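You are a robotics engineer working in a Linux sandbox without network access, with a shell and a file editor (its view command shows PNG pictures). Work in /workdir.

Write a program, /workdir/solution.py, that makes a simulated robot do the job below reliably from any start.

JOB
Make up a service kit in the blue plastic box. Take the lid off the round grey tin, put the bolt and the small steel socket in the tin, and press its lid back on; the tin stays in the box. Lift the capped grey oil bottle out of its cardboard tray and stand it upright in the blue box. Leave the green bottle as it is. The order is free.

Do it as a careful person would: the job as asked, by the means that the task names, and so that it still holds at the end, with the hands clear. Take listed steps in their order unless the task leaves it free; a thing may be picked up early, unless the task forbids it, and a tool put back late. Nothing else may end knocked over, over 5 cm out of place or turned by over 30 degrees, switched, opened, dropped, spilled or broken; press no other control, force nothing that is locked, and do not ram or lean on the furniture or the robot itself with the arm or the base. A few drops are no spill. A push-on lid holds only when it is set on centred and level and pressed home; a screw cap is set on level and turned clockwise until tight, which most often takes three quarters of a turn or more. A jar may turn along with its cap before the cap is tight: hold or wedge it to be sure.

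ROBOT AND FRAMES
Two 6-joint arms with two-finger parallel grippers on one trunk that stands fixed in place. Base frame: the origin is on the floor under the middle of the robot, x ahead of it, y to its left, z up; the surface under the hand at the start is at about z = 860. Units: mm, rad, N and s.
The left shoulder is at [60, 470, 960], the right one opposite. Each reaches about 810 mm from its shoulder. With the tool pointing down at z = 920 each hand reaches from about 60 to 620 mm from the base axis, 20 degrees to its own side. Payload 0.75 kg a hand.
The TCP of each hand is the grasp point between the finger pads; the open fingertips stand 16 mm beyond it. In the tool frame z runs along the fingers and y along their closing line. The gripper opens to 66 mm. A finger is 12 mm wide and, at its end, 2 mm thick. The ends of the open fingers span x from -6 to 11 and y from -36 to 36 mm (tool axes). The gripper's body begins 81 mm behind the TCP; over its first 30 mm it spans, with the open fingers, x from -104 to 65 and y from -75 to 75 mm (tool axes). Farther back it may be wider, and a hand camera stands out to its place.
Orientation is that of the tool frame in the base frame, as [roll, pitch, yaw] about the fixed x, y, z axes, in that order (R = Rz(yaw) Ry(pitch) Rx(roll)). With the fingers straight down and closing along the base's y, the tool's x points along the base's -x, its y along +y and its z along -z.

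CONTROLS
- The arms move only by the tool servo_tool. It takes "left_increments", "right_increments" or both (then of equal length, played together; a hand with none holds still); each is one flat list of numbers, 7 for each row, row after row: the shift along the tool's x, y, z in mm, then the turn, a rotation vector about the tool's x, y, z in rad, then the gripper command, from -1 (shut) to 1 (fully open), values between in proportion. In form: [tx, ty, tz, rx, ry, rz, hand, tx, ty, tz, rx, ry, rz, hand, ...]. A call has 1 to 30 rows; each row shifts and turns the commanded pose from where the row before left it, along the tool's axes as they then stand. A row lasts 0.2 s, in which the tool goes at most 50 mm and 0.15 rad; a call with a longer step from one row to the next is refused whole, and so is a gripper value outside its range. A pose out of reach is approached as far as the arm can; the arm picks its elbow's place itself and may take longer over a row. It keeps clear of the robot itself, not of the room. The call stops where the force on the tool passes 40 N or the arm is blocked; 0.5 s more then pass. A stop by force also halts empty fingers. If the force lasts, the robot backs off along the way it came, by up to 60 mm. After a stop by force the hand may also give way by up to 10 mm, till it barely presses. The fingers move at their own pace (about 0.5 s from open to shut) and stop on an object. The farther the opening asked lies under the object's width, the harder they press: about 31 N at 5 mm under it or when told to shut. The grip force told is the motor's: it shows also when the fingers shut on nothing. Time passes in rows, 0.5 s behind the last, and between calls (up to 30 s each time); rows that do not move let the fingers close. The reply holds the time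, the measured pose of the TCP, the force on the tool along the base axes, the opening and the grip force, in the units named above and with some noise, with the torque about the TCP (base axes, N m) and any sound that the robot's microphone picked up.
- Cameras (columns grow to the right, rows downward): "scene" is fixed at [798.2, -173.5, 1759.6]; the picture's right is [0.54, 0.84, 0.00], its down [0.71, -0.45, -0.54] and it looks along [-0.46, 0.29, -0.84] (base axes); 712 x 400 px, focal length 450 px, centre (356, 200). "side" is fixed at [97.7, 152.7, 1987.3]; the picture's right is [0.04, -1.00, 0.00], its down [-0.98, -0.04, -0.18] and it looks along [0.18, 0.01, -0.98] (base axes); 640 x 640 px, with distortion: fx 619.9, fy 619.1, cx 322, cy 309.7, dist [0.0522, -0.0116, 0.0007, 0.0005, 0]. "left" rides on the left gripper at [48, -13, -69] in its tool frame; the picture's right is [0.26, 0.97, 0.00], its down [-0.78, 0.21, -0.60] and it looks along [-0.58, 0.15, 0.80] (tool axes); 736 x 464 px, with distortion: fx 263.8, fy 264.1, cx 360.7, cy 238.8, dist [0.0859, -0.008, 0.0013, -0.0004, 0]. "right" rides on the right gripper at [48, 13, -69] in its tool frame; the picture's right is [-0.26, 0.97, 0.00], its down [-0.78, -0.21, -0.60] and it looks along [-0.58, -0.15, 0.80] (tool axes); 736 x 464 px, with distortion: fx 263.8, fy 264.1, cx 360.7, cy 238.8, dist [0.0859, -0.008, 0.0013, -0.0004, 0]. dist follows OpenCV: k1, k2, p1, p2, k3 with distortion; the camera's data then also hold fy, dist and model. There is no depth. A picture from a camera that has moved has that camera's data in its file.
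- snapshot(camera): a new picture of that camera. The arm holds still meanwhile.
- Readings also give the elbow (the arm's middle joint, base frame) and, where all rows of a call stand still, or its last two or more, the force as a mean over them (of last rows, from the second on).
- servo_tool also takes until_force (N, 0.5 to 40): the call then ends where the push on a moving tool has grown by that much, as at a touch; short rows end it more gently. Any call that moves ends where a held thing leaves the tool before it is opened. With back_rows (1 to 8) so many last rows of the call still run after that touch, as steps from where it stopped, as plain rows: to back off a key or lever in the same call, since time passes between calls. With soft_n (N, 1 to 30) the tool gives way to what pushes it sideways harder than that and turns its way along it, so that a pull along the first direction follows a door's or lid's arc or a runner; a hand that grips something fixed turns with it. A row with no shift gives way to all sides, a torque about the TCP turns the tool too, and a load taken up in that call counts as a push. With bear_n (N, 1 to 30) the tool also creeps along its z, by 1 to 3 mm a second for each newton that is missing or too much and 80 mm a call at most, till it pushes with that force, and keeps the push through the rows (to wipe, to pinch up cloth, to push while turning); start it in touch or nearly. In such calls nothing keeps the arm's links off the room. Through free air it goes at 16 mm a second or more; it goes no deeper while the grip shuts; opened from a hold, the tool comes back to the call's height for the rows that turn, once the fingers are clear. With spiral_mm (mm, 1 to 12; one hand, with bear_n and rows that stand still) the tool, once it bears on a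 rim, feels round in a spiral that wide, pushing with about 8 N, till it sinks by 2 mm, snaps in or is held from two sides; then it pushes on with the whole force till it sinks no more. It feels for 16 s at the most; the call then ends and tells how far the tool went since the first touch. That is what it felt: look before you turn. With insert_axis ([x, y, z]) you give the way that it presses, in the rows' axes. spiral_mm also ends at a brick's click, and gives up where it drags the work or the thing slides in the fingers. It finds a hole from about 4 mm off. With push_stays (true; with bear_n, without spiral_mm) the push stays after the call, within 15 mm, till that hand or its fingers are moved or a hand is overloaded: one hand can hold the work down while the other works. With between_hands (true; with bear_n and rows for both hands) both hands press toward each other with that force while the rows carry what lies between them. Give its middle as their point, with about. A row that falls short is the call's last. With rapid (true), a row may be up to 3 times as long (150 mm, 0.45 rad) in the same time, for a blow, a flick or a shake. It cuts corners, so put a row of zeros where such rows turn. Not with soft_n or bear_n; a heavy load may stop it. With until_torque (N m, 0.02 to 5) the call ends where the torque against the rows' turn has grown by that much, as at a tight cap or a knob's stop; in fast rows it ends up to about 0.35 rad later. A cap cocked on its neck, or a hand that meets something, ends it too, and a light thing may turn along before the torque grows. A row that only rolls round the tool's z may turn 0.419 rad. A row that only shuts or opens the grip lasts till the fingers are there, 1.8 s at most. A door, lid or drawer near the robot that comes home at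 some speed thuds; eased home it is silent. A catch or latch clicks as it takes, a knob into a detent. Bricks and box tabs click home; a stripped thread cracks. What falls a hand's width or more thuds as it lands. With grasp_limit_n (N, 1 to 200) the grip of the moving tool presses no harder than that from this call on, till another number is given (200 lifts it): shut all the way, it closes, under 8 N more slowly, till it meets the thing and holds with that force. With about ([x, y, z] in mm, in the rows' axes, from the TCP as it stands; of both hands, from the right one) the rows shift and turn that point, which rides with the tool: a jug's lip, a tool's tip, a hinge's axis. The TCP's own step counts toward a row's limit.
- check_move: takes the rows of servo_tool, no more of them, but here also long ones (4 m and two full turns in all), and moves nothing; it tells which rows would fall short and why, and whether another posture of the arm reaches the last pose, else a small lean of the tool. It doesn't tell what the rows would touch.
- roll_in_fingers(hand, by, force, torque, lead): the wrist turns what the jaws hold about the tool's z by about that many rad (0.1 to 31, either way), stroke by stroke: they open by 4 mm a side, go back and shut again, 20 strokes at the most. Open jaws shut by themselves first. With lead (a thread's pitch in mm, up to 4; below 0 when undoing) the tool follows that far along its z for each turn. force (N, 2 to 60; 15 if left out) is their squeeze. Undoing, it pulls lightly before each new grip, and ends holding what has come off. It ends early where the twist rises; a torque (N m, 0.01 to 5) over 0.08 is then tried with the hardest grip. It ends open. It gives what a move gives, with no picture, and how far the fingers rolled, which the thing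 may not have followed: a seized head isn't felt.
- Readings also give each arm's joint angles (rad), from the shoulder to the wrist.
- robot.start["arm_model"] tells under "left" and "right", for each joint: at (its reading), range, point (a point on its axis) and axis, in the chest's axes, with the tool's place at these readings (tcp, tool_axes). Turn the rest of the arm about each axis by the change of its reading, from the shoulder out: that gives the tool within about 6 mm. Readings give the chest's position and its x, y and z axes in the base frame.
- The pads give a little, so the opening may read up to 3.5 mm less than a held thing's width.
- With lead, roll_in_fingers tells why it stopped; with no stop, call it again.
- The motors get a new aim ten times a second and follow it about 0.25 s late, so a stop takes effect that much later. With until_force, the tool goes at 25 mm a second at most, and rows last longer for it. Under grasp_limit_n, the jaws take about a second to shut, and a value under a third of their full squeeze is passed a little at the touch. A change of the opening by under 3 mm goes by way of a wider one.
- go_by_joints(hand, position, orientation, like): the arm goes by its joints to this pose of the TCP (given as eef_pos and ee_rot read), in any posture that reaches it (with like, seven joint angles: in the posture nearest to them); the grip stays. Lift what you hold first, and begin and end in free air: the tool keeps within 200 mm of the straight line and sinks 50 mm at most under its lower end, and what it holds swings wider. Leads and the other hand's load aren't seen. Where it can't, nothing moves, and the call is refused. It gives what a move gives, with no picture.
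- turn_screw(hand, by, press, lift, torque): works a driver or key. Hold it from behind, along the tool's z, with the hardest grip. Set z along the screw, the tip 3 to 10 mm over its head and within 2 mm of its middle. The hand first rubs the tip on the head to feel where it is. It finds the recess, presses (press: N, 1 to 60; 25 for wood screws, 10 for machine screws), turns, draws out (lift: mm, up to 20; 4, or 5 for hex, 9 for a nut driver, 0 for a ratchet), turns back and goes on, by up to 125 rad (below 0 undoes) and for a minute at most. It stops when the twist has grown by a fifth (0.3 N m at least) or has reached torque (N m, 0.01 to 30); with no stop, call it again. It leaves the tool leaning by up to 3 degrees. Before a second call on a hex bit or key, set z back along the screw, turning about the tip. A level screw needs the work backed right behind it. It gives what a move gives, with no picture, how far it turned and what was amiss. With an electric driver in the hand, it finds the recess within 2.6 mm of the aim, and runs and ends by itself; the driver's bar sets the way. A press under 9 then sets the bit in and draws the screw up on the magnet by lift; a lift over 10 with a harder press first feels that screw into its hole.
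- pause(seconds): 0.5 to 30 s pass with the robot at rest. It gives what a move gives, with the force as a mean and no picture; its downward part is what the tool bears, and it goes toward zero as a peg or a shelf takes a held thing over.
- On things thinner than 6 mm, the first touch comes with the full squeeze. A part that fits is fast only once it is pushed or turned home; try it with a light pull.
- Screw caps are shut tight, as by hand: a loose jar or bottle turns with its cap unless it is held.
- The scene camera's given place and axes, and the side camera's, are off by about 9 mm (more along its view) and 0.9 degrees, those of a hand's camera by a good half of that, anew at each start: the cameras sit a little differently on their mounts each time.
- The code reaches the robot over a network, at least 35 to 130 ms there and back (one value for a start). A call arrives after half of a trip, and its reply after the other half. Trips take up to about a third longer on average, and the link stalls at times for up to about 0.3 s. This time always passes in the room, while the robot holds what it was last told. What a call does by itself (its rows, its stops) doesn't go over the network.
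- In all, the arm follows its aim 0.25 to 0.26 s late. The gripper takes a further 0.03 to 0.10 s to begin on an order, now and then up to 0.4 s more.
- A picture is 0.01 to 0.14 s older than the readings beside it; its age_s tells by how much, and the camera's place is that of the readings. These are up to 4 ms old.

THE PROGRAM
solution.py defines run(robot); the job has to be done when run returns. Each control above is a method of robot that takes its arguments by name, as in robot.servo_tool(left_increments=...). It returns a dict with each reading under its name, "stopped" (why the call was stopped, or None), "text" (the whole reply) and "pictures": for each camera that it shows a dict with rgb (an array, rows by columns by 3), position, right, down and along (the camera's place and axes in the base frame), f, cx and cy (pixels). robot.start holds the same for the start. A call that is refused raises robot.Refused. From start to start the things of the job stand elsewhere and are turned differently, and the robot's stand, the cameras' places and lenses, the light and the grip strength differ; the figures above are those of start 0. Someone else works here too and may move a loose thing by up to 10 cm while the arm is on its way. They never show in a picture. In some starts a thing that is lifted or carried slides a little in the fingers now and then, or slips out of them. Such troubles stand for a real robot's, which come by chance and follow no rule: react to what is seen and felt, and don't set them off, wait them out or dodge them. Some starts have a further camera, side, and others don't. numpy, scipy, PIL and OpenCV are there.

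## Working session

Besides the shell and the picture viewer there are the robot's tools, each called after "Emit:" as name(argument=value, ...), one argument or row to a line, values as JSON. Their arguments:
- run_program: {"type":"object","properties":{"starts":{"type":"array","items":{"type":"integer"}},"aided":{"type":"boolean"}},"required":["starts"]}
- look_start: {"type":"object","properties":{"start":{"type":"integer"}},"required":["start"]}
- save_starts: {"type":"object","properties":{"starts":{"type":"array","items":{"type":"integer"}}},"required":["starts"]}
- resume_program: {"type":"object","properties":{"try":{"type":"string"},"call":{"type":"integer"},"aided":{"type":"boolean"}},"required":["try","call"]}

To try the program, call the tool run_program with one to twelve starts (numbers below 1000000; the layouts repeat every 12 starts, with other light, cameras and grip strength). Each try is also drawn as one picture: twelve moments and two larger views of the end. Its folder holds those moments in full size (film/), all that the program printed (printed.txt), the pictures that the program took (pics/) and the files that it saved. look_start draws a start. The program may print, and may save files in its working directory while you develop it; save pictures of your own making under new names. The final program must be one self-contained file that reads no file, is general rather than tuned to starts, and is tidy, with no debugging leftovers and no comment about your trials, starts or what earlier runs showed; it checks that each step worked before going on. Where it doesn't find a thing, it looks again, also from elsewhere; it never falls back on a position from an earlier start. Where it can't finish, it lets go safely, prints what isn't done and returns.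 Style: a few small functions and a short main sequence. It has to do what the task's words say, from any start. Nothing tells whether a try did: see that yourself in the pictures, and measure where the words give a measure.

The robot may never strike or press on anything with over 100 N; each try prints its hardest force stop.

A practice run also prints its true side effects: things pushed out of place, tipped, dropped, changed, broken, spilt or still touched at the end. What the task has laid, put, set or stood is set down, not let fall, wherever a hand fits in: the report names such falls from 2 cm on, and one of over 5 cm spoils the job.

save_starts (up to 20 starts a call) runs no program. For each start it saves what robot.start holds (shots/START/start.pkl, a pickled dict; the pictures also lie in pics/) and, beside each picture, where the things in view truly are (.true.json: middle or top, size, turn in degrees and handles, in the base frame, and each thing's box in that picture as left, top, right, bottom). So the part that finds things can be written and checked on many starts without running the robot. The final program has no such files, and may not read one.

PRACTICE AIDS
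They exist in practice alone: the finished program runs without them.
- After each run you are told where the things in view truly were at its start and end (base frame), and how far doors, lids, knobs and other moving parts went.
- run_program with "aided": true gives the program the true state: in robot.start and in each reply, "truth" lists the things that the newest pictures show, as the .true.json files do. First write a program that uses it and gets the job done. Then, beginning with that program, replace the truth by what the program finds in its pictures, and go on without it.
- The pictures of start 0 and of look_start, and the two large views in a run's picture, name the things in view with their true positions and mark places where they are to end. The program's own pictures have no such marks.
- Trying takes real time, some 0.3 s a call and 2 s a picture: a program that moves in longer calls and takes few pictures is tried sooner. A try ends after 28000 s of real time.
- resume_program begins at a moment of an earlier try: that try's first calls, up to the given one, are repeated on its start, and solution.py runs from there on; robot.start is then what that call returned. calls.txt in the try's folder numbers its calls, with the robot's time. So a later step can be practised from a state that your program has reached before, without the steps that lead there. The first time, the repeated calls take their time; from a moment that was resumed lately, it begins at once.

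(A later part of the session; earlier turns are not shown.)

View /workdir/v/a.png

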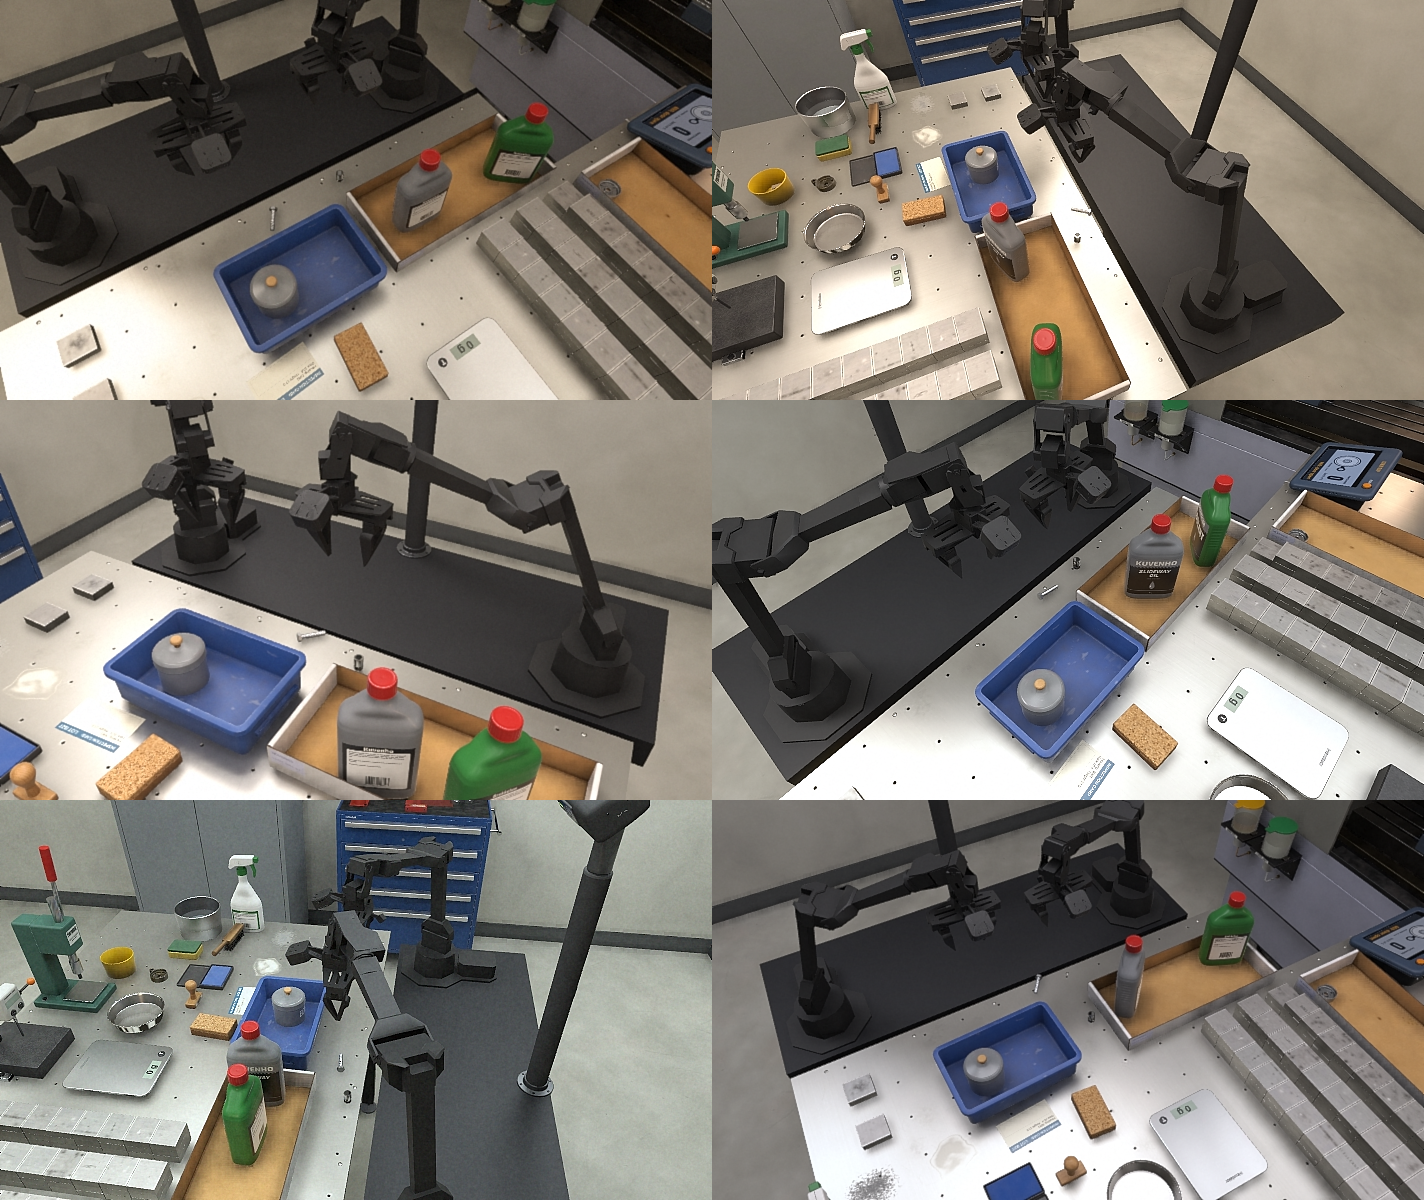

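View /workdir/v/b.png

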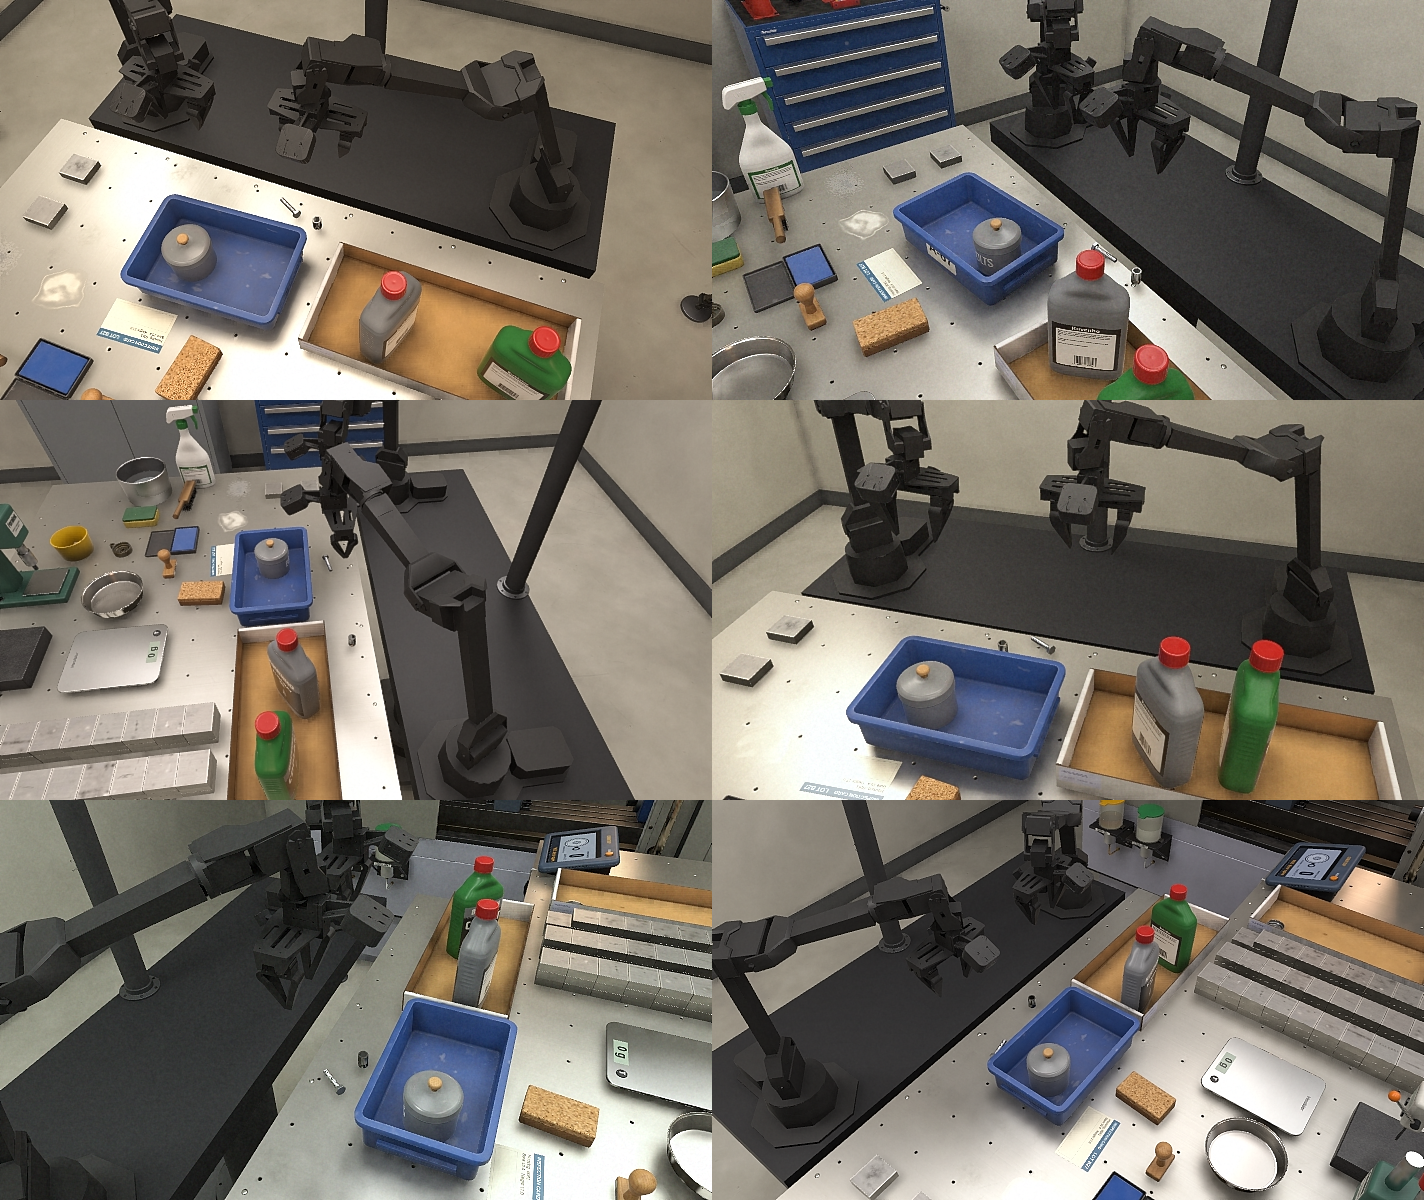

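```bash
cd /workdir; python3 -c "
import cv2,numpy as np,pickle
ims=[cv2.imread(f'shots/{s}/pics/000_side.png') for s in range(12)]
print([i.shape for i in ims])
for s in range(20):
    d=pickle.load(open(f'shots/{s}/start.pkl','rb')); p=d['pictures']['side']; print(s,p['position'],p['along'],p['f'],p['dist'], d['pictures']['left']['dist'], d['pictures']['left']['cx'])
ims=[cv2.resize(i,(480,480)) for i in ims]
cv2.imwrite('v/a.png',np.vstack([np.hstack(ims[i:i+4]) for i in range(0,12,4)]))
ims=[cv2.imread(f'shots/{s}/pics/000_{c}.png') for s in (4,5,10) for c in ('left','right')]
cv2.imwrite('v/b.png',np.vstack([np.hstack(ims[i:i+2]) for i in range(0,6,2)]))
"
```

```text
[(640, 640, 3), (640, 640, 3), (640, 640, 3), (640, 640, 3), (640, 640, 3), (640, 640, 3), (640, 640, 3), (640, 640, 3), (640, 640, 3), (640, 640, 3), (640, 640, 3), (640, 640, 3)]
0 [  97.7  152.7 1987.3] [ 0.1785  0.007  -0.9839] 619.9 [ 0.0522 -0.0116  0.0007  0.0005  0.    ] [ 0.0859 -0.008   0.0013 -0.0004  0.    ] 360.7
1 [-185.9  333.1 2245.6] [ 0.4092 -0.1312 -0.903 ] 826.0 [ 0.0522 -0.0116  0.0007  0.0005  0.    ] [ 0.0859 -0.008   0.0013 -0.0004  0.    ] 360.7
2 [ -30.8   81.3 1923.1] [ 0.3362  0.0151 -0.9417] 709.0 [ 0.0522 -0.0116  0.0007  0.0005  0.    ] [ 0.0859 -0.008   0.0013 -0.0004  0.    ] 360.7
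3 [ 314.7  415.6 1941.7] [-0.0626 -0.3014 -0.9514] 607.0 [ 0.0522 -0.0116  0.0007  0.0005  0.    ] [ 0.0859 -0.008   0.0013 -0.0004  0.    ] 360.7
4 [  15.7  152.7 1899.5] [ 0.3066 -0.0765 -0.9488] 735.0 [ 0.0522 -0.0116  0.0007  0.0005  0.    ] [ 0.0859 -0.008   0.0013 -0.0004  0.    ] 360.7
5 [ 563.4  343.2 1975.7] [-0.2454 -0.1971 -0.9492] 617.1 [ 0.0522 -0.0116  0.0007  0.0005  0.    ] [ 0.0859 -0.008   0.0013 -0.0004  0.    ] 360.7
6 [ -16.5   85.7 1951. ] [ 0.3146  0.037  -0.9485] 616.1 [ 0.0522 -0.0116  0.0007  0.0005  0.    ] [ 0.0859 -0.008   0.0013 -0.0004  0.    ] 360.7
7 [ 580.5  173.8 1945.9] [-0.2821 -0.0431 -0.9584] 734.3 [ 0.0522 -0.0116  0.0007  0.0005  0.    ] [ 0.0859 -0.008   0.0013 -0.0004  0.    ] 360.7
8 [ 416.4  319.8 2317.4] [-0.0533 -0.1547 -0.9865] 813.4 [ 0.0522 -0.0116  0.0007  0.0005  0.    ] [ 0.0859 -0.008   0.0013 -0.0004  0.    ] 360.7
9 [ 422.   -94.3 1909. ] [-0.1157  0.1285 -0.9849] 663.7 [ 0.0522 -0.0116  0.0007  0.0005  0.    ] [ 0.0859 -0.008   0.0013 -0.0004  0.    ] 360.7
10 [ 560.5  171.9 1922.6] [-0.2529 -0.0996 -0.9623] 670.7 [ 0.0522 -0.0116  0.0007  0.0005  0.    ] [ 0.0859 -0.008   0.0013 -0.0004  0.    ] 360.7
11 [  -4.7  -11.7 1890.8] [ 0.3297  0.0854 -0.9402] 787.2 [ 0.0522 -0.0116  0.0007  0.0005  0.    ] [ 0.0859 -0.008   0.0013 -0.0004  0.    ] 360.7
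12 [ 592.9  305.5 2306.2] [-0.1986 -0.1314 -0.9712] 872.3 [ 0.0522 -0.0116  0.0007  0.0005  0.    ] [ 0.0859 -0.008   0.0013 -0.0004  0.    ] 360.7
13 [ 291.5  359.9 1977.2] [-0.017  -0.1821 -0.9831] 591.4 [ 0.0522 -0.0116  0.0007  0.0005  0.    ] [ 0.0859 -0.008   0.0013 -0.0004  0.    ] 360.7
14 [  66.   196.1 1946.5] [ 0.2866 -0.1054 -0.9523] 648.5 [ 0.0522 -0.0116  0.0007  0.0005  0.    ] [ 0.0859 -0.008   0.0013 -0.0004  0.    ] 360.7
15 [ 135.8   46.3 1983.5] [ 0.2354  0.0043 -0.9719] 568.9 [ 0.0522 -0.0116  0.0007  0.0005  0.    ] [ 0.0859 -0.008   0.0013 -0.0004  0.    ] 360.7
16 [ 452.  -109.2 1898.1] [-0.1416  0.1679 -0.9756] 726.9 [ 0.0522 -0.0116  0.0007  0.0005  0.    ] [ 0.0859 -0.008   0.0013 -0.0004  0.    ] 360.7
17 [ 428.7   44.4 2002.2] [-0.1249  0.0945 -0.9877] 613.7 [ 0.0522 -0.0116  0.0007  0.0005  0.    ] [ 0.0859 -0.008   0.0013 -0.0004  0.    ] 360.7
18 [ -19.7  253.7 1947.7] [ 0.3846 -0.1076 -0.9168] 595.0 [ 0.0522 -0.0116  0.0007  0.0005  0.    ] [ 0.0859 -0.008   0.0013 -0.0004  0.    ] 360.7
19 [  73.9  116.7 1962.6] [ 0.2313  0.0132 -0.9728] 761.0 [ 0.0522 -0.0116  0.0007  0.0005  0.    ] [ 0.0859 -0.008   0.0013 -0.0004  0.    ] 360.7
```

View /workdir/v/a.png

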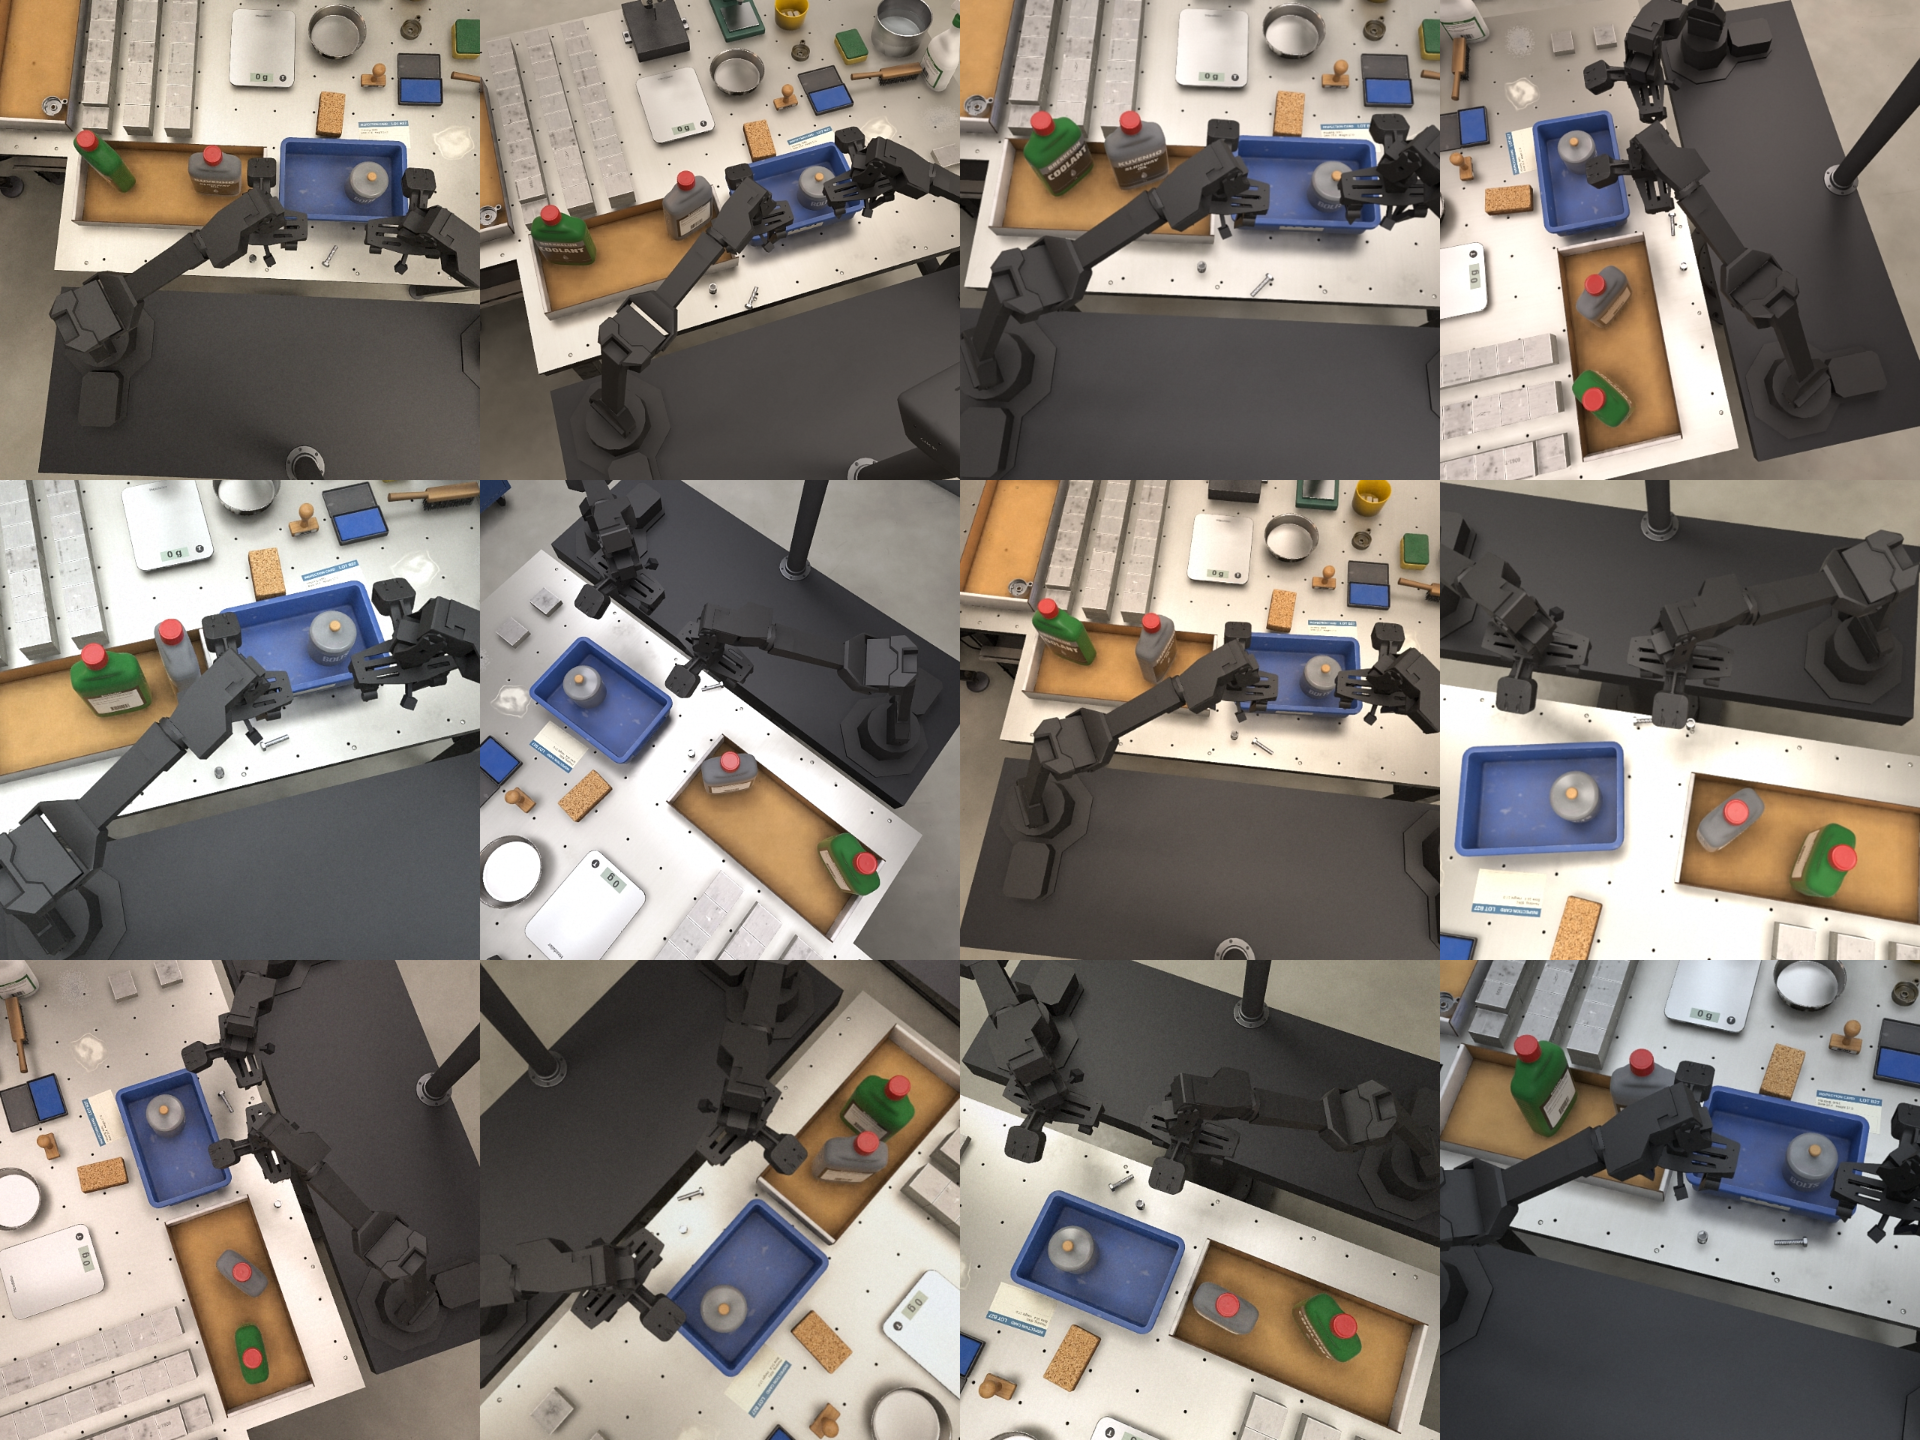

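View /workdir/v/b.png

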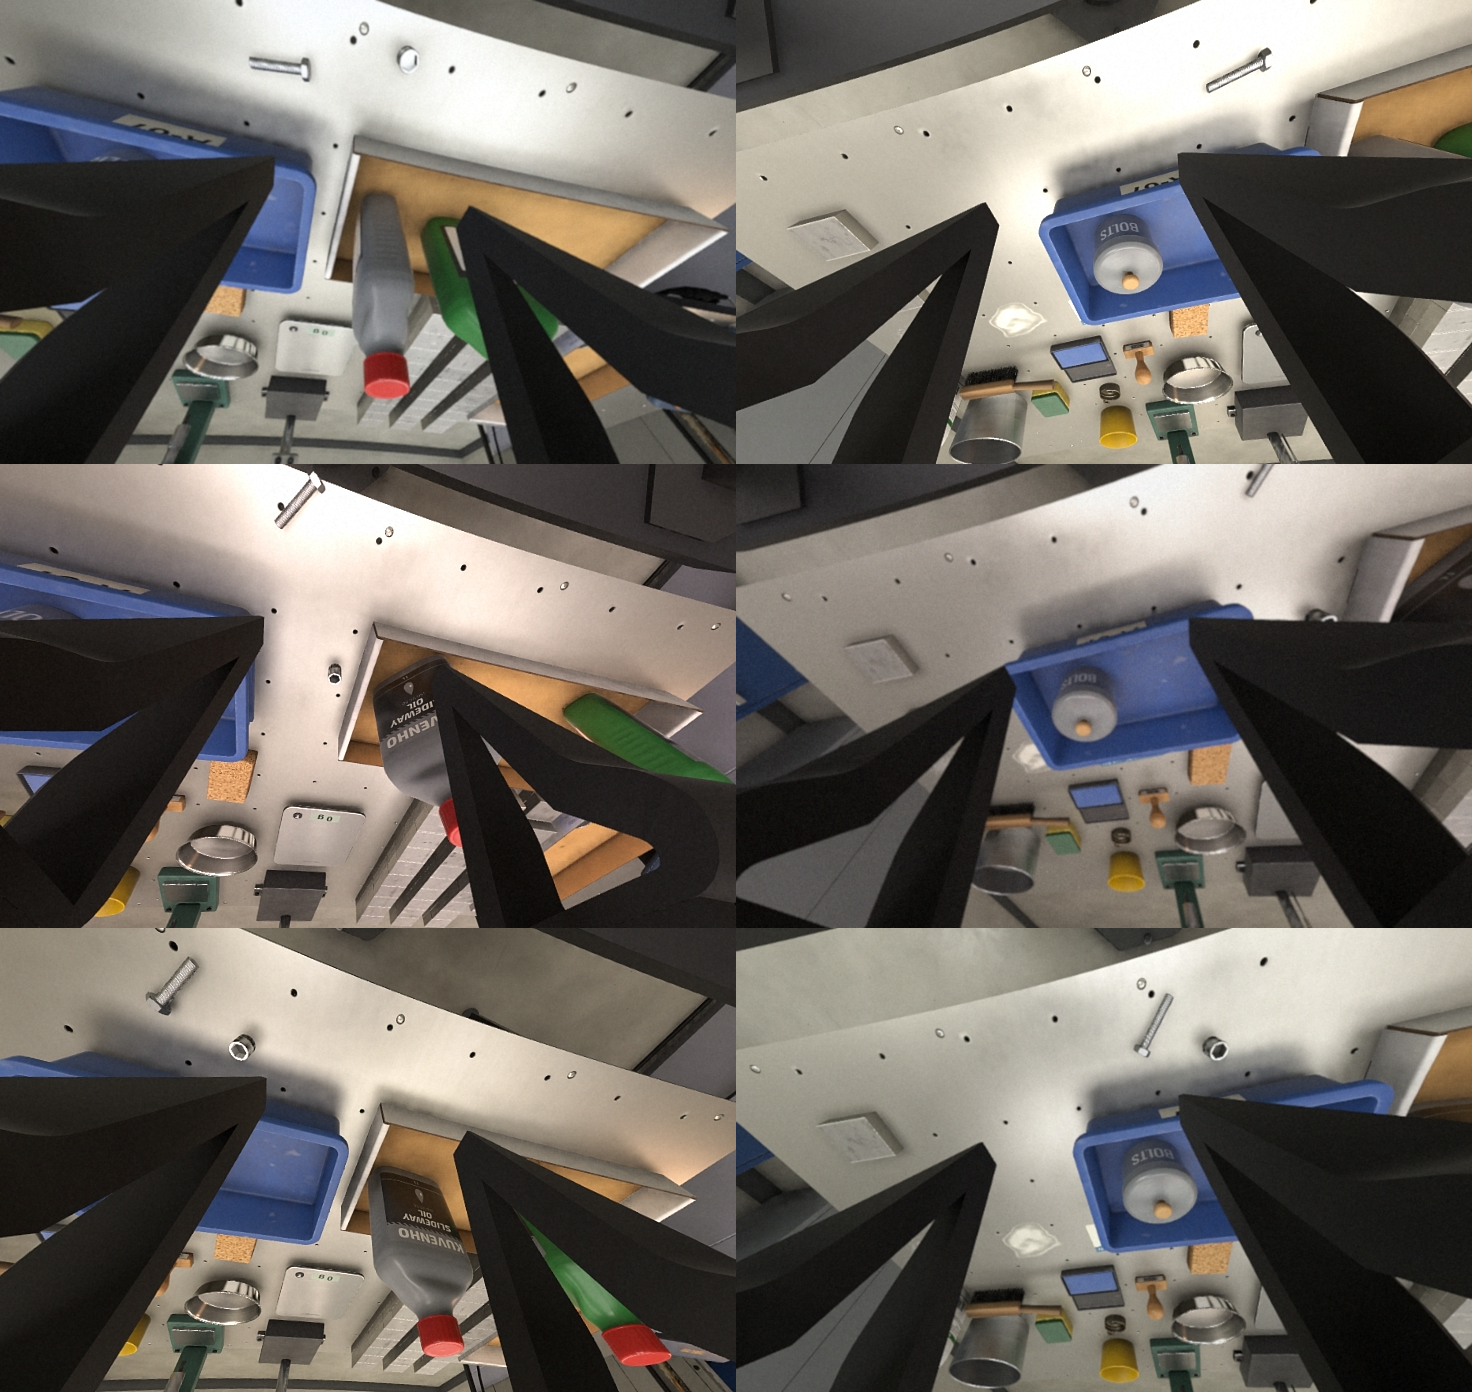

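```bash
mkdir -p /workdir/dev; cd /workdir; cat > dev/base.py <<'E'
import numpy as np, pickle, time
from scipy.spatial.transform import Rotation as Rot
np.set_printoptions(precision=1, suppress=True, linewidth=160)
SH={'left':np.array([60,470,960.]),'right':np.array([60,-470,960.])}
def orient(yaw, tilt=0.0, tilt_dir=None):
    """fingers down; yaw: direction the camera looks; tilt: fingers lean toward tilt_dir"""
    R=Rot.from_euler('z',yaw)*Rot.from_euler('y',np.pi)
    d=yaw if tilt_dir is None else tilt_dir
    return Rot.from_rotvec(tilt*np.array([np.sin(d),-np.cos(d),0]))*R
class Arm:
    def __init__(s,robot,side):
        s.r=robot; s.side=side; s.take(robot.start); s.cp=s.p.copy(); s.cR=s.R; s.g=1.0
    def take(s,o):
        s.o=o; s.p=np.array(o[s.side+'_eef_pos']); s.R=Rot.from_euler('xyz',o[s.side+'_ee_rot'])
        s.F=np.array(o[s.side+'_wrist_force']); s.w=o[s.side+'_width']; s.q=o[s.side+'_joint angles']
    def rows(s,p,R,g,step=40,rstep=0.13):
        rv=(s.cR.inv()*R).as_rotvec(); n=int(max(1,np.ceil(np.linalg.norm(p-s.cp)/step),np.ceil(np.linalg.norm(rv)/rstep)))
        out=[]
        for i in range(n):
            Ri=s.cR*Rot.from_rotvec(rv*i/n)
            out+= list(Ri.inv().apply((p-s.cp)/n))+list(rv/n)+[g]
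        return [float(x) for x in out]
    def go(s,p,R=None,g=None,step=40,still=0,**k):
        p=np.array(p,float); R=s.cR if R is None else R; g=s.g if g is None else g
        rows=s.rows(p,R,g,step)+[0,0,0,0,0,0,g]*still
        o=s.r.servo_tool(**{s.side+'_increments':rows},**k); s.take(o); s.cp=p; s.cR=R; s.g=g
        print(s.side,'cmd',p,'err',s.p-p,'rot',np.degrees((s.R*R.inv()).as_rotvec()),'F',s.F,'w',s.w,'t',o['time_s'],o['stopped'],list(o.get('pictures',{})))
        return o
LOG=[]
def snap(robot,cam,tag=''):
    o=robot.snapshot(camera=cam); o['tag']=tag; LOG.append(o); return o
def dump():
    pickle.dump(LOG,open('log.pkl','wb'))
E
cat > dev/e1.py <<'E'
def run(robot):
    A=Arm(robot,'right')
    print([k for k in dir(robot) if not k.startswith('_')])
    o=A.go(A.cp,still=1); print(o['text']); print(o.keys())
    o=A.go(A.cp,still=1)
    o=A.go(A.cp,still=1)
    o=snap(robot,'right'); print(o['text']); print(o.keys())
    print(robot.check_move(right_increments=A.rows(np.array([600,0,950.]),orient(0),1))['text'])
    for p,yaw,t in [((350,-150,1100),0.7,0),((400,-170,1050),0.7,0),((440,-140,1010),0.7,0),((440,-140,1010),0.0,0),((300,-100,1000),0.7,0),((275,-54,920),0.7,0),((275,-54,920),-.5,0),((275,-54,920),1.8,0),((275,-54,1000),1.0,0),((250,50,950),1.2,0.2),((300,-250,950),0.7,0),((300,-250,1100),0.7,-0.5)]:
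        A.go(p,orient(yaw,t),still=1)
        snap(robot,'right')
    A.go(A.cp,g=-1); snap(robot,'right')
    A.go(A.cp,g=0); snap(robot,'right')
    snap(robot,'side');snap(robot,'scene')
    dump()
E
cat dev/base.py dev/e1.py > solution.py
```

```text
(no output)
```

Emit:
run_program(
  starts=[0],
  aided=true,
)

```text
start 0: the program ran to its end; ended at 32 s after 35 calls; force stops 0; side effects: none; picture: runs/002_start0/film.png
truly, at the start (base frame, mm): bolt tin middle [450.0, -130.0, 899.0], turned -90.0 degrees; bolt middle [275.0, -54.0, 869.0], turned -31.0 degrees; socket middle [259.0, 136.0, 874.0], turned -120.0 degrees; slideway oil bottle middle [443.0, 230.0, 974.0], turned -92.0 degrees; box top [450.0, -70.0, 864.0], turned -90.0 degrees; coolant bottle middle [464.0, 490.0, 974.0], turned -131.0 degrees; lid middle [443.0, 230.0, 1078.0], turned -92.0 degrees; lid middle [450.0, -130.0, 942.0], turned -90.0 degrees; parts box middle [450.0, -70.0, 897.0], turned -90.0 degrees; spare cardboard tray middle [430.0, 340.0, 886.0], turned 0.0 degrees; inspection card middle [595.0, -190.0, 860.0], turned -86.0 degrees; lid middle [464.0, 490.0, 1078.0], turned -131.0 degrees
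truly, at the end (base frame, mm): bolt tin middle [450.0, -130.0, 899.0], turned -90.0 degrees; bolt middle [275.0, -54.0, 869.0], turned -31.0 degrees; socket middle [259.0, 136.0, 874.0], turned -120.0 degrees; slideway oil bottle middle [443.0, 230.0, 974.0], turned -92.0 degrees; box top [450.0, -70.0, 864.0], turned -90.0 degrees; coolant bottle middle [464.0, 490.0, 974.0], turned -131.0 degrees; lid middle [443.0, 230.0, 1078.0], turned -92.0 degrees; lid middle [450.0, -130.0, 942.0], turned -90.0 degrees; parts box middle [450.0, -70.0, 897.0], turned -90.0 degrees; tarnished aluminium block middle [330.0, -500.0, 870.0], turned -90.0 degrees; aluminium block middle [450.0, -500.0, 870.0], turned -90.0 degrees; inspection card middle [595.0, -190.0, 860.0], turned -86.0 degrees; spare cardboard tray middle [430.0, 340.0, 886.0], turned 0.0 degrees; lid middle [464.0, 490.0, 1078.0], turned -131.0 degrees
truly, parts that move: bench scale tare button slides from 0 (shut) to 2 (open) mm: -0 at the start, -0 to -0 on the way, -0 at the end
0, 1.0]]
dict_keys(['stopped', 'text', 'time_s', 'left_eef_pos', 'left_ee_rot', 'left_wrist_force', 'left_mean force', 'left_ft_torque', 'left_width', 'left_grasp_force', 'left_joint angles', 'left_elbow', 'right_eef_pos', 'right_ee_rot', 'right_wrist_force', 'right_mean force', 'right_ft_torque', 'right_width', 'right_grasp_force', 'right_joint angles', 'right_elbow', "right joints allow a turn about the tool's z of", 'chest position', 'chest axes', 'truth', 'pictures'])
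right cmd [ 260.  -129.2 1121.1] err [0.  0.1 0.1] rot [ 0.1  0.  -0. ] F [-3.2 -4.9 -4.6] w 66.0 t 2.0 None []
right cmd [ 260.  -129.2 1121.1] err [0.  0.1 0.2] rot [ 0.1  0.  -0. ] F [-2.3 -3.4 -3.9] w 66.0 t 3.0 None []
taken
dict_keys(['stopped', 'text', 'taken', 'truth', 'pictures', 'tag'])
right hand would fall short: row 6, 7, 8, 9, 10, 11 (row 6: the arm is stretched; short by 37.0 mm and 0.0 rad; no clear posture reaches the last pose from here)
right cmd [ 350. -150. 1100.] err [-2.1 -1.2  2.1] rot [ 0.2  0.1 -0.3] F [-13.8 -15.2 -11.8] w 66.0 t 5.2 None []
right cmd [ 400. -170. 1050.] err [-1.  -1.4  7.2] rot [ 0.5 -0.2 -0.2] F [2.7 3.1 7.3] w 66.0 t 6.5 None []
right cmd [ 440. -140. 1010.] err [-3.3 -3.1  1.6] rot [-0.1  0.6 -0.2] F [-18.5 -15.1  -7.6] w 66.0 t 7.9 None []
right cmd [ 440. -140. 1010.] err [-0.8 -0.6  2.2] rot [0.4 0.1 0.1] F [-6.2 -5.7 -1.1] w 66.0 t 10.0 None []
right cmd [ 300. -100. 1000.] err [ 2.7  0.5 -8.8] rot [-0.9  0.8 -0.4] F [11.6 17.6  4.2] w 66.0 t 12.1 None []
right cmd [275. -54. 920.] err [1.4 1.2 6.5] rot [ 0.7 -0.2 -0. ] F [1.8 0.9 5.6] w 66.0 t 13.6 None []
right cmd [275. -54. 920.] err [0.6 1.2 3.7] rot [ 0.3 -0.3 -0. ] F [-5.3 -9.7 -1.2] w 66.0 t 16.6 None []
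right cmd [275. -54. 920.] err [0.2 0.6 2.9] rot [ 0.3 -0.1 -0.4] F [-3.2 -5.9  0.1] w 66.0 t 21.1 None []
right cmd [ 275.  -54. 1000.] err [  0.3   0.3 -15.5] rot [-1.5  0.6 -0.2] F [-1.1 -2.1 -9.4] w 66.0 t 23.5 None []
right cmd [250.  50. 950.] err [ 1.  -3.6  2.4] rot [-0.4 -0.2 -0.3] F [ -7.  -20.6  -3.4] w 66.0 t 25.0 None []
right cmd [ 300. -250.  950.] err [ 0.1  1.6 -4.7] rot [ 0.2  0.3 -0. ] F [10.1 11.4 -1.2] w 66.0 t 27.5 None []
right cmd [ 300. -250. 1100.] err [-0.2 -2.2  0.1] rot [ 0.6 -0.1 -0. ] F [-13.5 -10.7 -10.4] w 66.0 t 29.2 None []
right cmd [ 300. -250. 1100.] err [ 0.  -1.4 -0.1] rot [ 0.6  0.  -0. ] F [-8.  -7.9 -4.6] w 0.0 t 30.6 None []
right cmd [ 300. -250. 1100.] err [ 0.4 -1.6 -0.1] rot [ 0.5 -0.  -0.1] F [-8.5 -8.2 -6.1] w 32.8 t 31.7 None []
```

```bash
cd /workdir; ls runs/002_start0 runs/002_start0/pics | head -60; head -c 2500 runs/002_start0/printed.txt; head -8 runs/002_start0/calls.txt | cut -c1-200
```

```text
runs/002_start0:
calls.txt
film
film.png
log.pkl
pics
printed.txt
solution.py

runs/002_start0/pics:
000_left.json
000_left.png
000_right.json
000_right.png
000_scene.json
000_scene.png
000_side.json
000_side.png
004_right.json
004_right.png
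008_right.json
008_right.png
010_right.json
010_right.png
012_right.json
012_right.png
014_right.json
014_right.png
017_right.json
017_right.png
019_right.json
019_right.png
021_right.json
021_right.png
024_right.json
024_right.png
026_right.json
026_right.png
028_right.json
028_right.png
031_right.json
031_right.png
033_right.json
033_right.png
035_right.json
035_right.png
037_right.json
037_right.png
038_side.json
038_side.png
039_scene.json
039_scene.png
['Refused', 'start']
right cmd [ 260.  -129.2 1121.1] err [0.  0.1 0. ] rot [ 0.1  0.  -0. ] F [-3.2 -5.6 -5. ] w 66.0 t 1.0 None []
time_s: 1.0
left_eef_pos: [261.7, 125.1, 1145.8]
left_ee_rot: [3.131, -0.007, 3.14]
left_wrist_force: [2.7, -3.7, 3.3]
left_mean force: [1.82, -3.06, 2.84]
left_ft_torque: [0.08, 0.06, 0.01]
left_width: 66.0
left_grasp_force: 0.1
left_joint angles: [1.04, 0.209, 0.0, 1.005, 0.002, 1.939, 1.038]
left_elbow: [120.9, 365.9, 1240.9]
right_eef_pos: [260.0, -129.1, 1121.1]
right_ee_rot: [-3.133, -0.005, -3.139]
right_wrist_force: [-3.2, -5.6, -5.0]
right_mean force: [-2.69, -4.63, -4.26]
right_ft_torque: [0.18, -0.03, 0.01]
right_width: 66.0
right_grasp_force: 0.1
right_joint angles: [1.04, 0.161, 0.0, 1.159, 0.0, 1.833, 1.038]
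right_elbow: [113.9, -378.1, 1246.9]
right joints allow a turn about the tool's z of: [1.92, -4.014]
chest position: [0.1, 0.0, 959.9]
chest axes: [[1.0, 0.0, 0.0], [0.0, 1.0, 0.0], [0.0, 0.0, 1.0]]
dict_keys(['stopped', 'text', 'time_s', 'left_eef_pos', 'left_ee_rot', 'left_wrist_force', 'left_mean force', 'left_ft_torque', 'left_width', 'left_grasp_force', 'left_joint angles', 'left_elbow', 'right_eef_pos', 'right_ee_rot', 'right_wrist_force', 'right_mean force', 'right_ft_torque', 'right_width', 'right_grasp_force', 'right_joint angles', 'right_elbow', "right joints allow a turn about the tool's z of", 'chest position', 'chest axes', 'truth', 'pictures'])
right cmd [ 260.  -129.2 1121.1] err [0.  0.1 0.1] rot [ 0.1  0.  -0. ] F [-3.2 -4.9 -4.6] w 66.0 t 2.0 None []
right cmd [ 260.  -129.2 1121.1] err [0.  0.1 0.2] rot [ 0.1  0.  -0. ] F [-2.3 -3.4 -3.9] w 66.0 t 3.0 None []
taken
dict_keys(['stopped', 'text', 'taken', 'truth', 'pictures', 'tag'])
right hand would fall short: row 6, 7, 8, 9, 10, 11 (row 6: the arm is stretched; short by 37.0 mm and 0.0 rad; no clear posture reaches the last pose from here)
right cmd [ 350. -150. 1100.] err [-2.1 -1.2  2.1] rot [ 0.2  0.1 -0.3] F [-13.8 -15.2 -11.8] w 66.0 t 5.2 None []
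right cmd [ 400. -170. 1050.] err [-1.  -1.4  7.2] rot [ 0.5 -0.2 -0.2] F [2.7 3.1 7.3] w 66.0 t 6.5 None []
right cmd [ 440. -140. 1010.] err [-3.3 -3.1  1.6] rot [-0.1  0.6 -0.2] F [-18.5 -15.1  -7.6] w 66.0 t 7.9 None []
right cmd [ 440. -140. 1010.] err [-0.8 -0.6  2.2] rot [0.4 0.1 0.1] F [-6.2 -5.7 -1.1] w 66.0 t 10.0 None []
right cmd [ 300. -100. 1000.] err [ 2.7  0.5 -8.8] rot [-0.9  0.8 -0.4] F [11.6 17.6  4.2] w 66.0 t 12.1 None []
right cmd [275. -54. 920.] err [1.4 1.2 6.5] rot1 1.0 s servo_tool
2 2.0 s servo_tool
3 3.0 s servo_tool
4 3.1 s snapshot
5 3.2 s check_move
6 5.2 s servo_tool
7 5.3 s snapshot
8 6.5 s servo_tool
```

```bash
cd /workdir; cat > dev/mont.py <<'E'
import cv2,numpy as np,sys
def mont(ims,out,cols=3,w=640):
    ims=[cv2.imread(i) if isinstance(i,str) else i for i in ims]
    h=int(w*ims[0].shape[0]/ims[0].shape[1])
    t=[]
    for k,i in enumerate(ims):
        s=min(w/i.shape[1],h/i.shape[0]); j=cv2.resize(i,None,fx=s,fy=s,interpolation=cv2.INTER_AREA if s<1 else cv2.INTER_CUBIC)
        c=np.zeros((h,w,3),np.uint8); c[:min(h,j.shape[0]),:min(w,j.shape[1])]=j[:h,:w]; cv2.putText(c,str(k),(3,16),0,0.6,(0,255,255),2); t.append(c)
    while len(t)%cols: t.append(np.zeros_like(t[0]))
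    cv2.imwrite(out,np.vstack([np.hstack(t[i:i+cols]) for i in range(0,len(t),cols)]))
if __name__=='__main__':
    mont(sys.argv[3:],'/workdir/v/m.png',int(sys.argv[1]),int(sys.argv[2]))
E
python3 dev/mont.py 3 600 $(ls runs/002_start0/pics/*right.png | tail -n 14 | head -n 14 | sed -n '1,3p;4p;6,7p;10p;12,13p')
```

```text
(no output)
```

View /workdir/v/m.png

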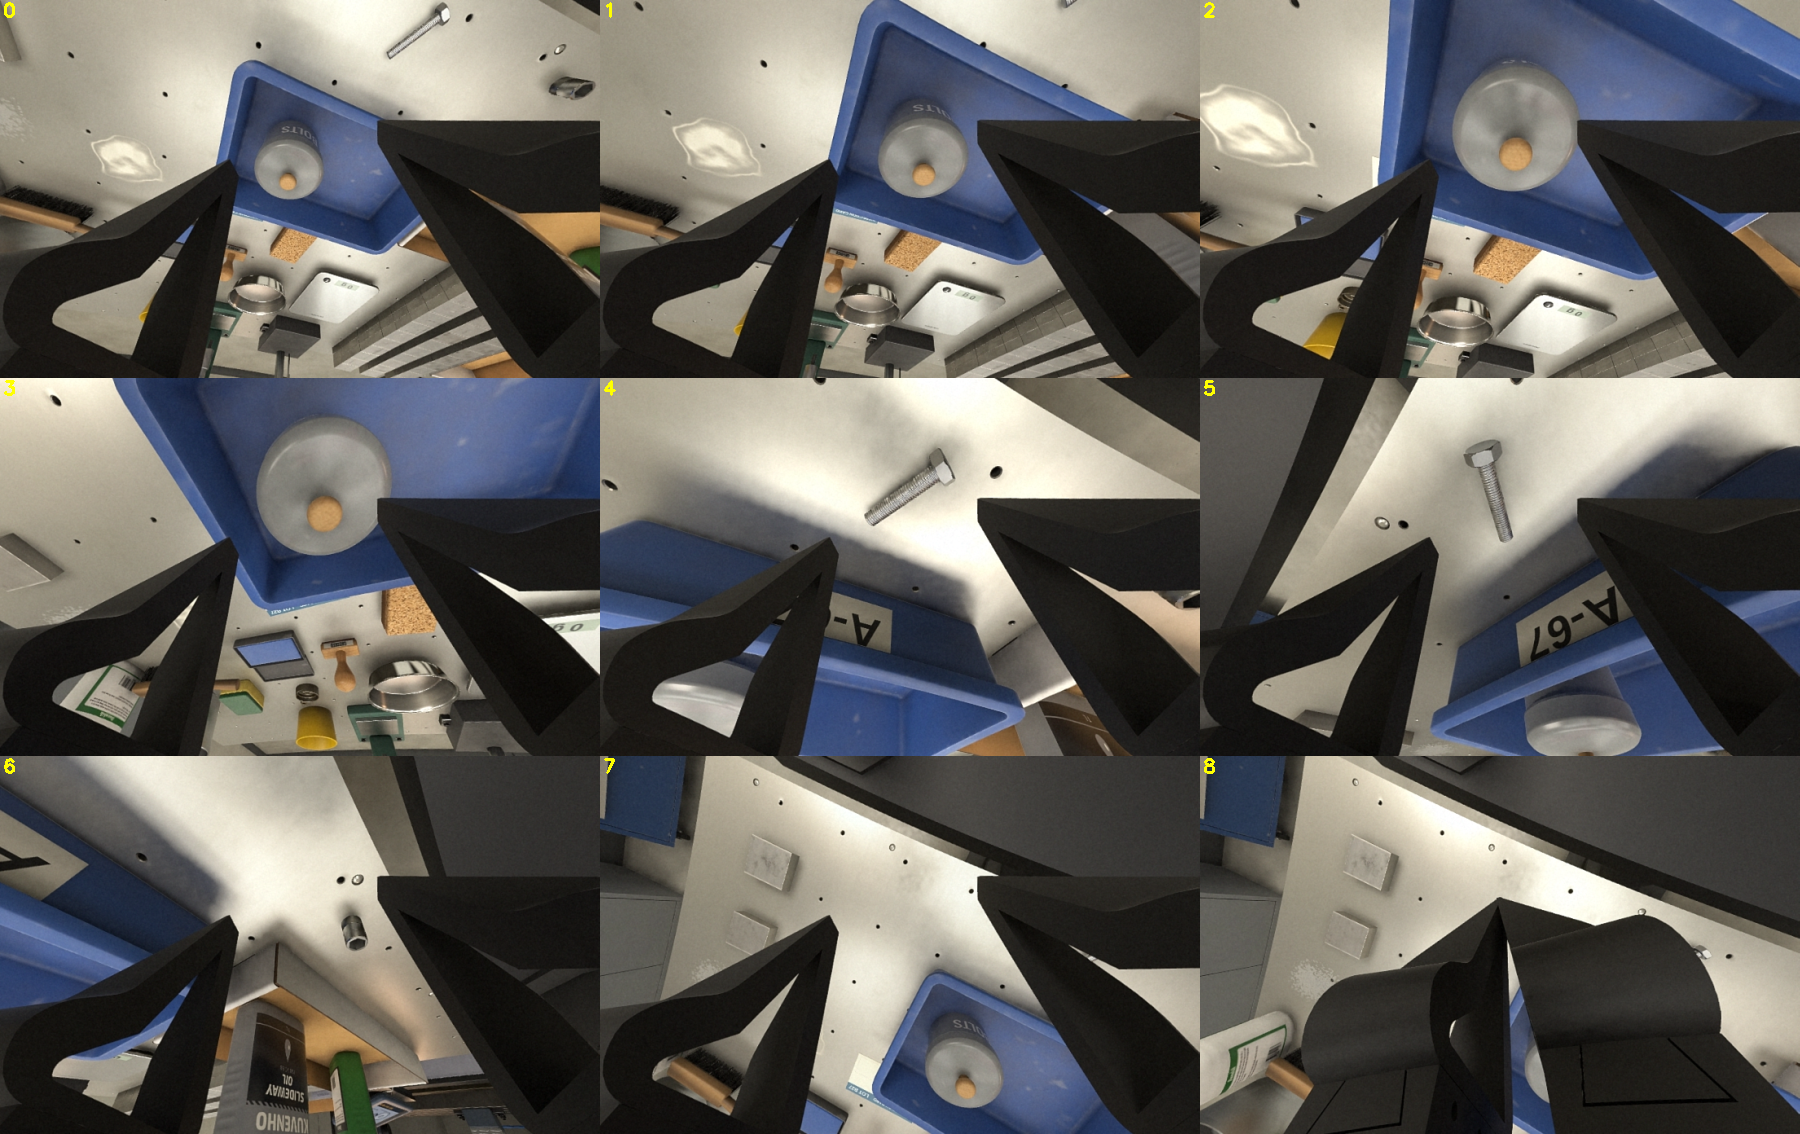

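```bash
cd /workdir; cat > dev/cam.py <<'E'
import numpy as np, cv2, pickle, json
from scipy.spatial.transform import Rotation as Rot
np.set_printoptions(precision=1, suppress=True, linewidth=160)
class Cam:
    def __init__(s,p):
        s.rgb=p['rgb']; s.p=np.array(p['position'],float)
        s.R=Rot.from_matrix(np.array([p['right'],p['down'],p['along']]).T).as_matrix()
        s.K=np.array([[p['f'],0,p['cx']],[0,p.get('fy',p['f']),p['cy']],[0,0,1.]]); s.D=np.array(p.get('dist',np.zeros(5)),float)
    def proj(s,P):
        P=np.asarray(P,float); q=(P-s.p)@s.R; z=np.maximum(q[...,2],1e-3); x=q[...,0]/z; y=q[...,1]/z
        r2=x*x+y*y; k1,k2,p1,p2,k3=s.D; r2c=np.minimum(r2,4); f=1+k1*r2c+k2*r2c**2+k3*r2c**3
        u=x*f+2*p1*x*y+p2*(r2c+2*x*x); v=y*f+p1*(r2c+2*y*y)+2*p2*x*y
        return np.stack([s.K[0,0]*u+s.K[0,2],s.K[1,1]*v+s.K[1,2]],-1)
    def rays(s,uv):
        n=cv2.undistortPointsIter(np.asarray(uv,float).reshape(-1,1,2),s.K,s.D,None,None,(3,30,1e-9)).reshape(-1,2)
        d=np.c_[n,np.ones(len(n))]@s.R.T
        return d/np.linalg.norm(d,axis=1,keepdims=True)
    def plane(s,uv,z):
        d=s.rays(uv); return s.p+d*((z-s.p[2])/d[:,2])[:,None]
    def ortho(s,z,x0,x1,y0,y1,res=1.0):
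        X,Y=np.meshgrid(np.arange(x1,x0,-res),np.arange(y1,y0,-res),indexing='ij')
        uv=s.proj(np.stack([X,Y,np.full_like(X,z)],-1)).astype(np.float32)
        return cv2.remap(s.rgb,uv[...,0],uv[...,1],cv2.INTER_LINEAR)
def start(n): return pickle.load(open(f'/workdir/shots/{n}/start.pkl','rb'))
def bgr(i): return np.ascontiguousarray(i[...,::-1])
E
cd dev; python3 -c "
from cam import *
from mont import mont
L=pickle.load(open('../runs/002_start0/log.pkl','rb'))
ims=[bgr(Cam(start(n)['pictures']['side']).ortho(860,150,800,-500,600)) for n in (0,5)]
ims+=[bgr(Cam(start(0)['pictures']['scene']).ortho(860,150,800,-500,600))]
ims+=[bgr(Cam(L[i]['pictures']['right']).ortho(860,150,800,-500,600)) for i in (1,)]
mont(ims,'../v/m.png',2,900)
"
```

```text
(no output)
```

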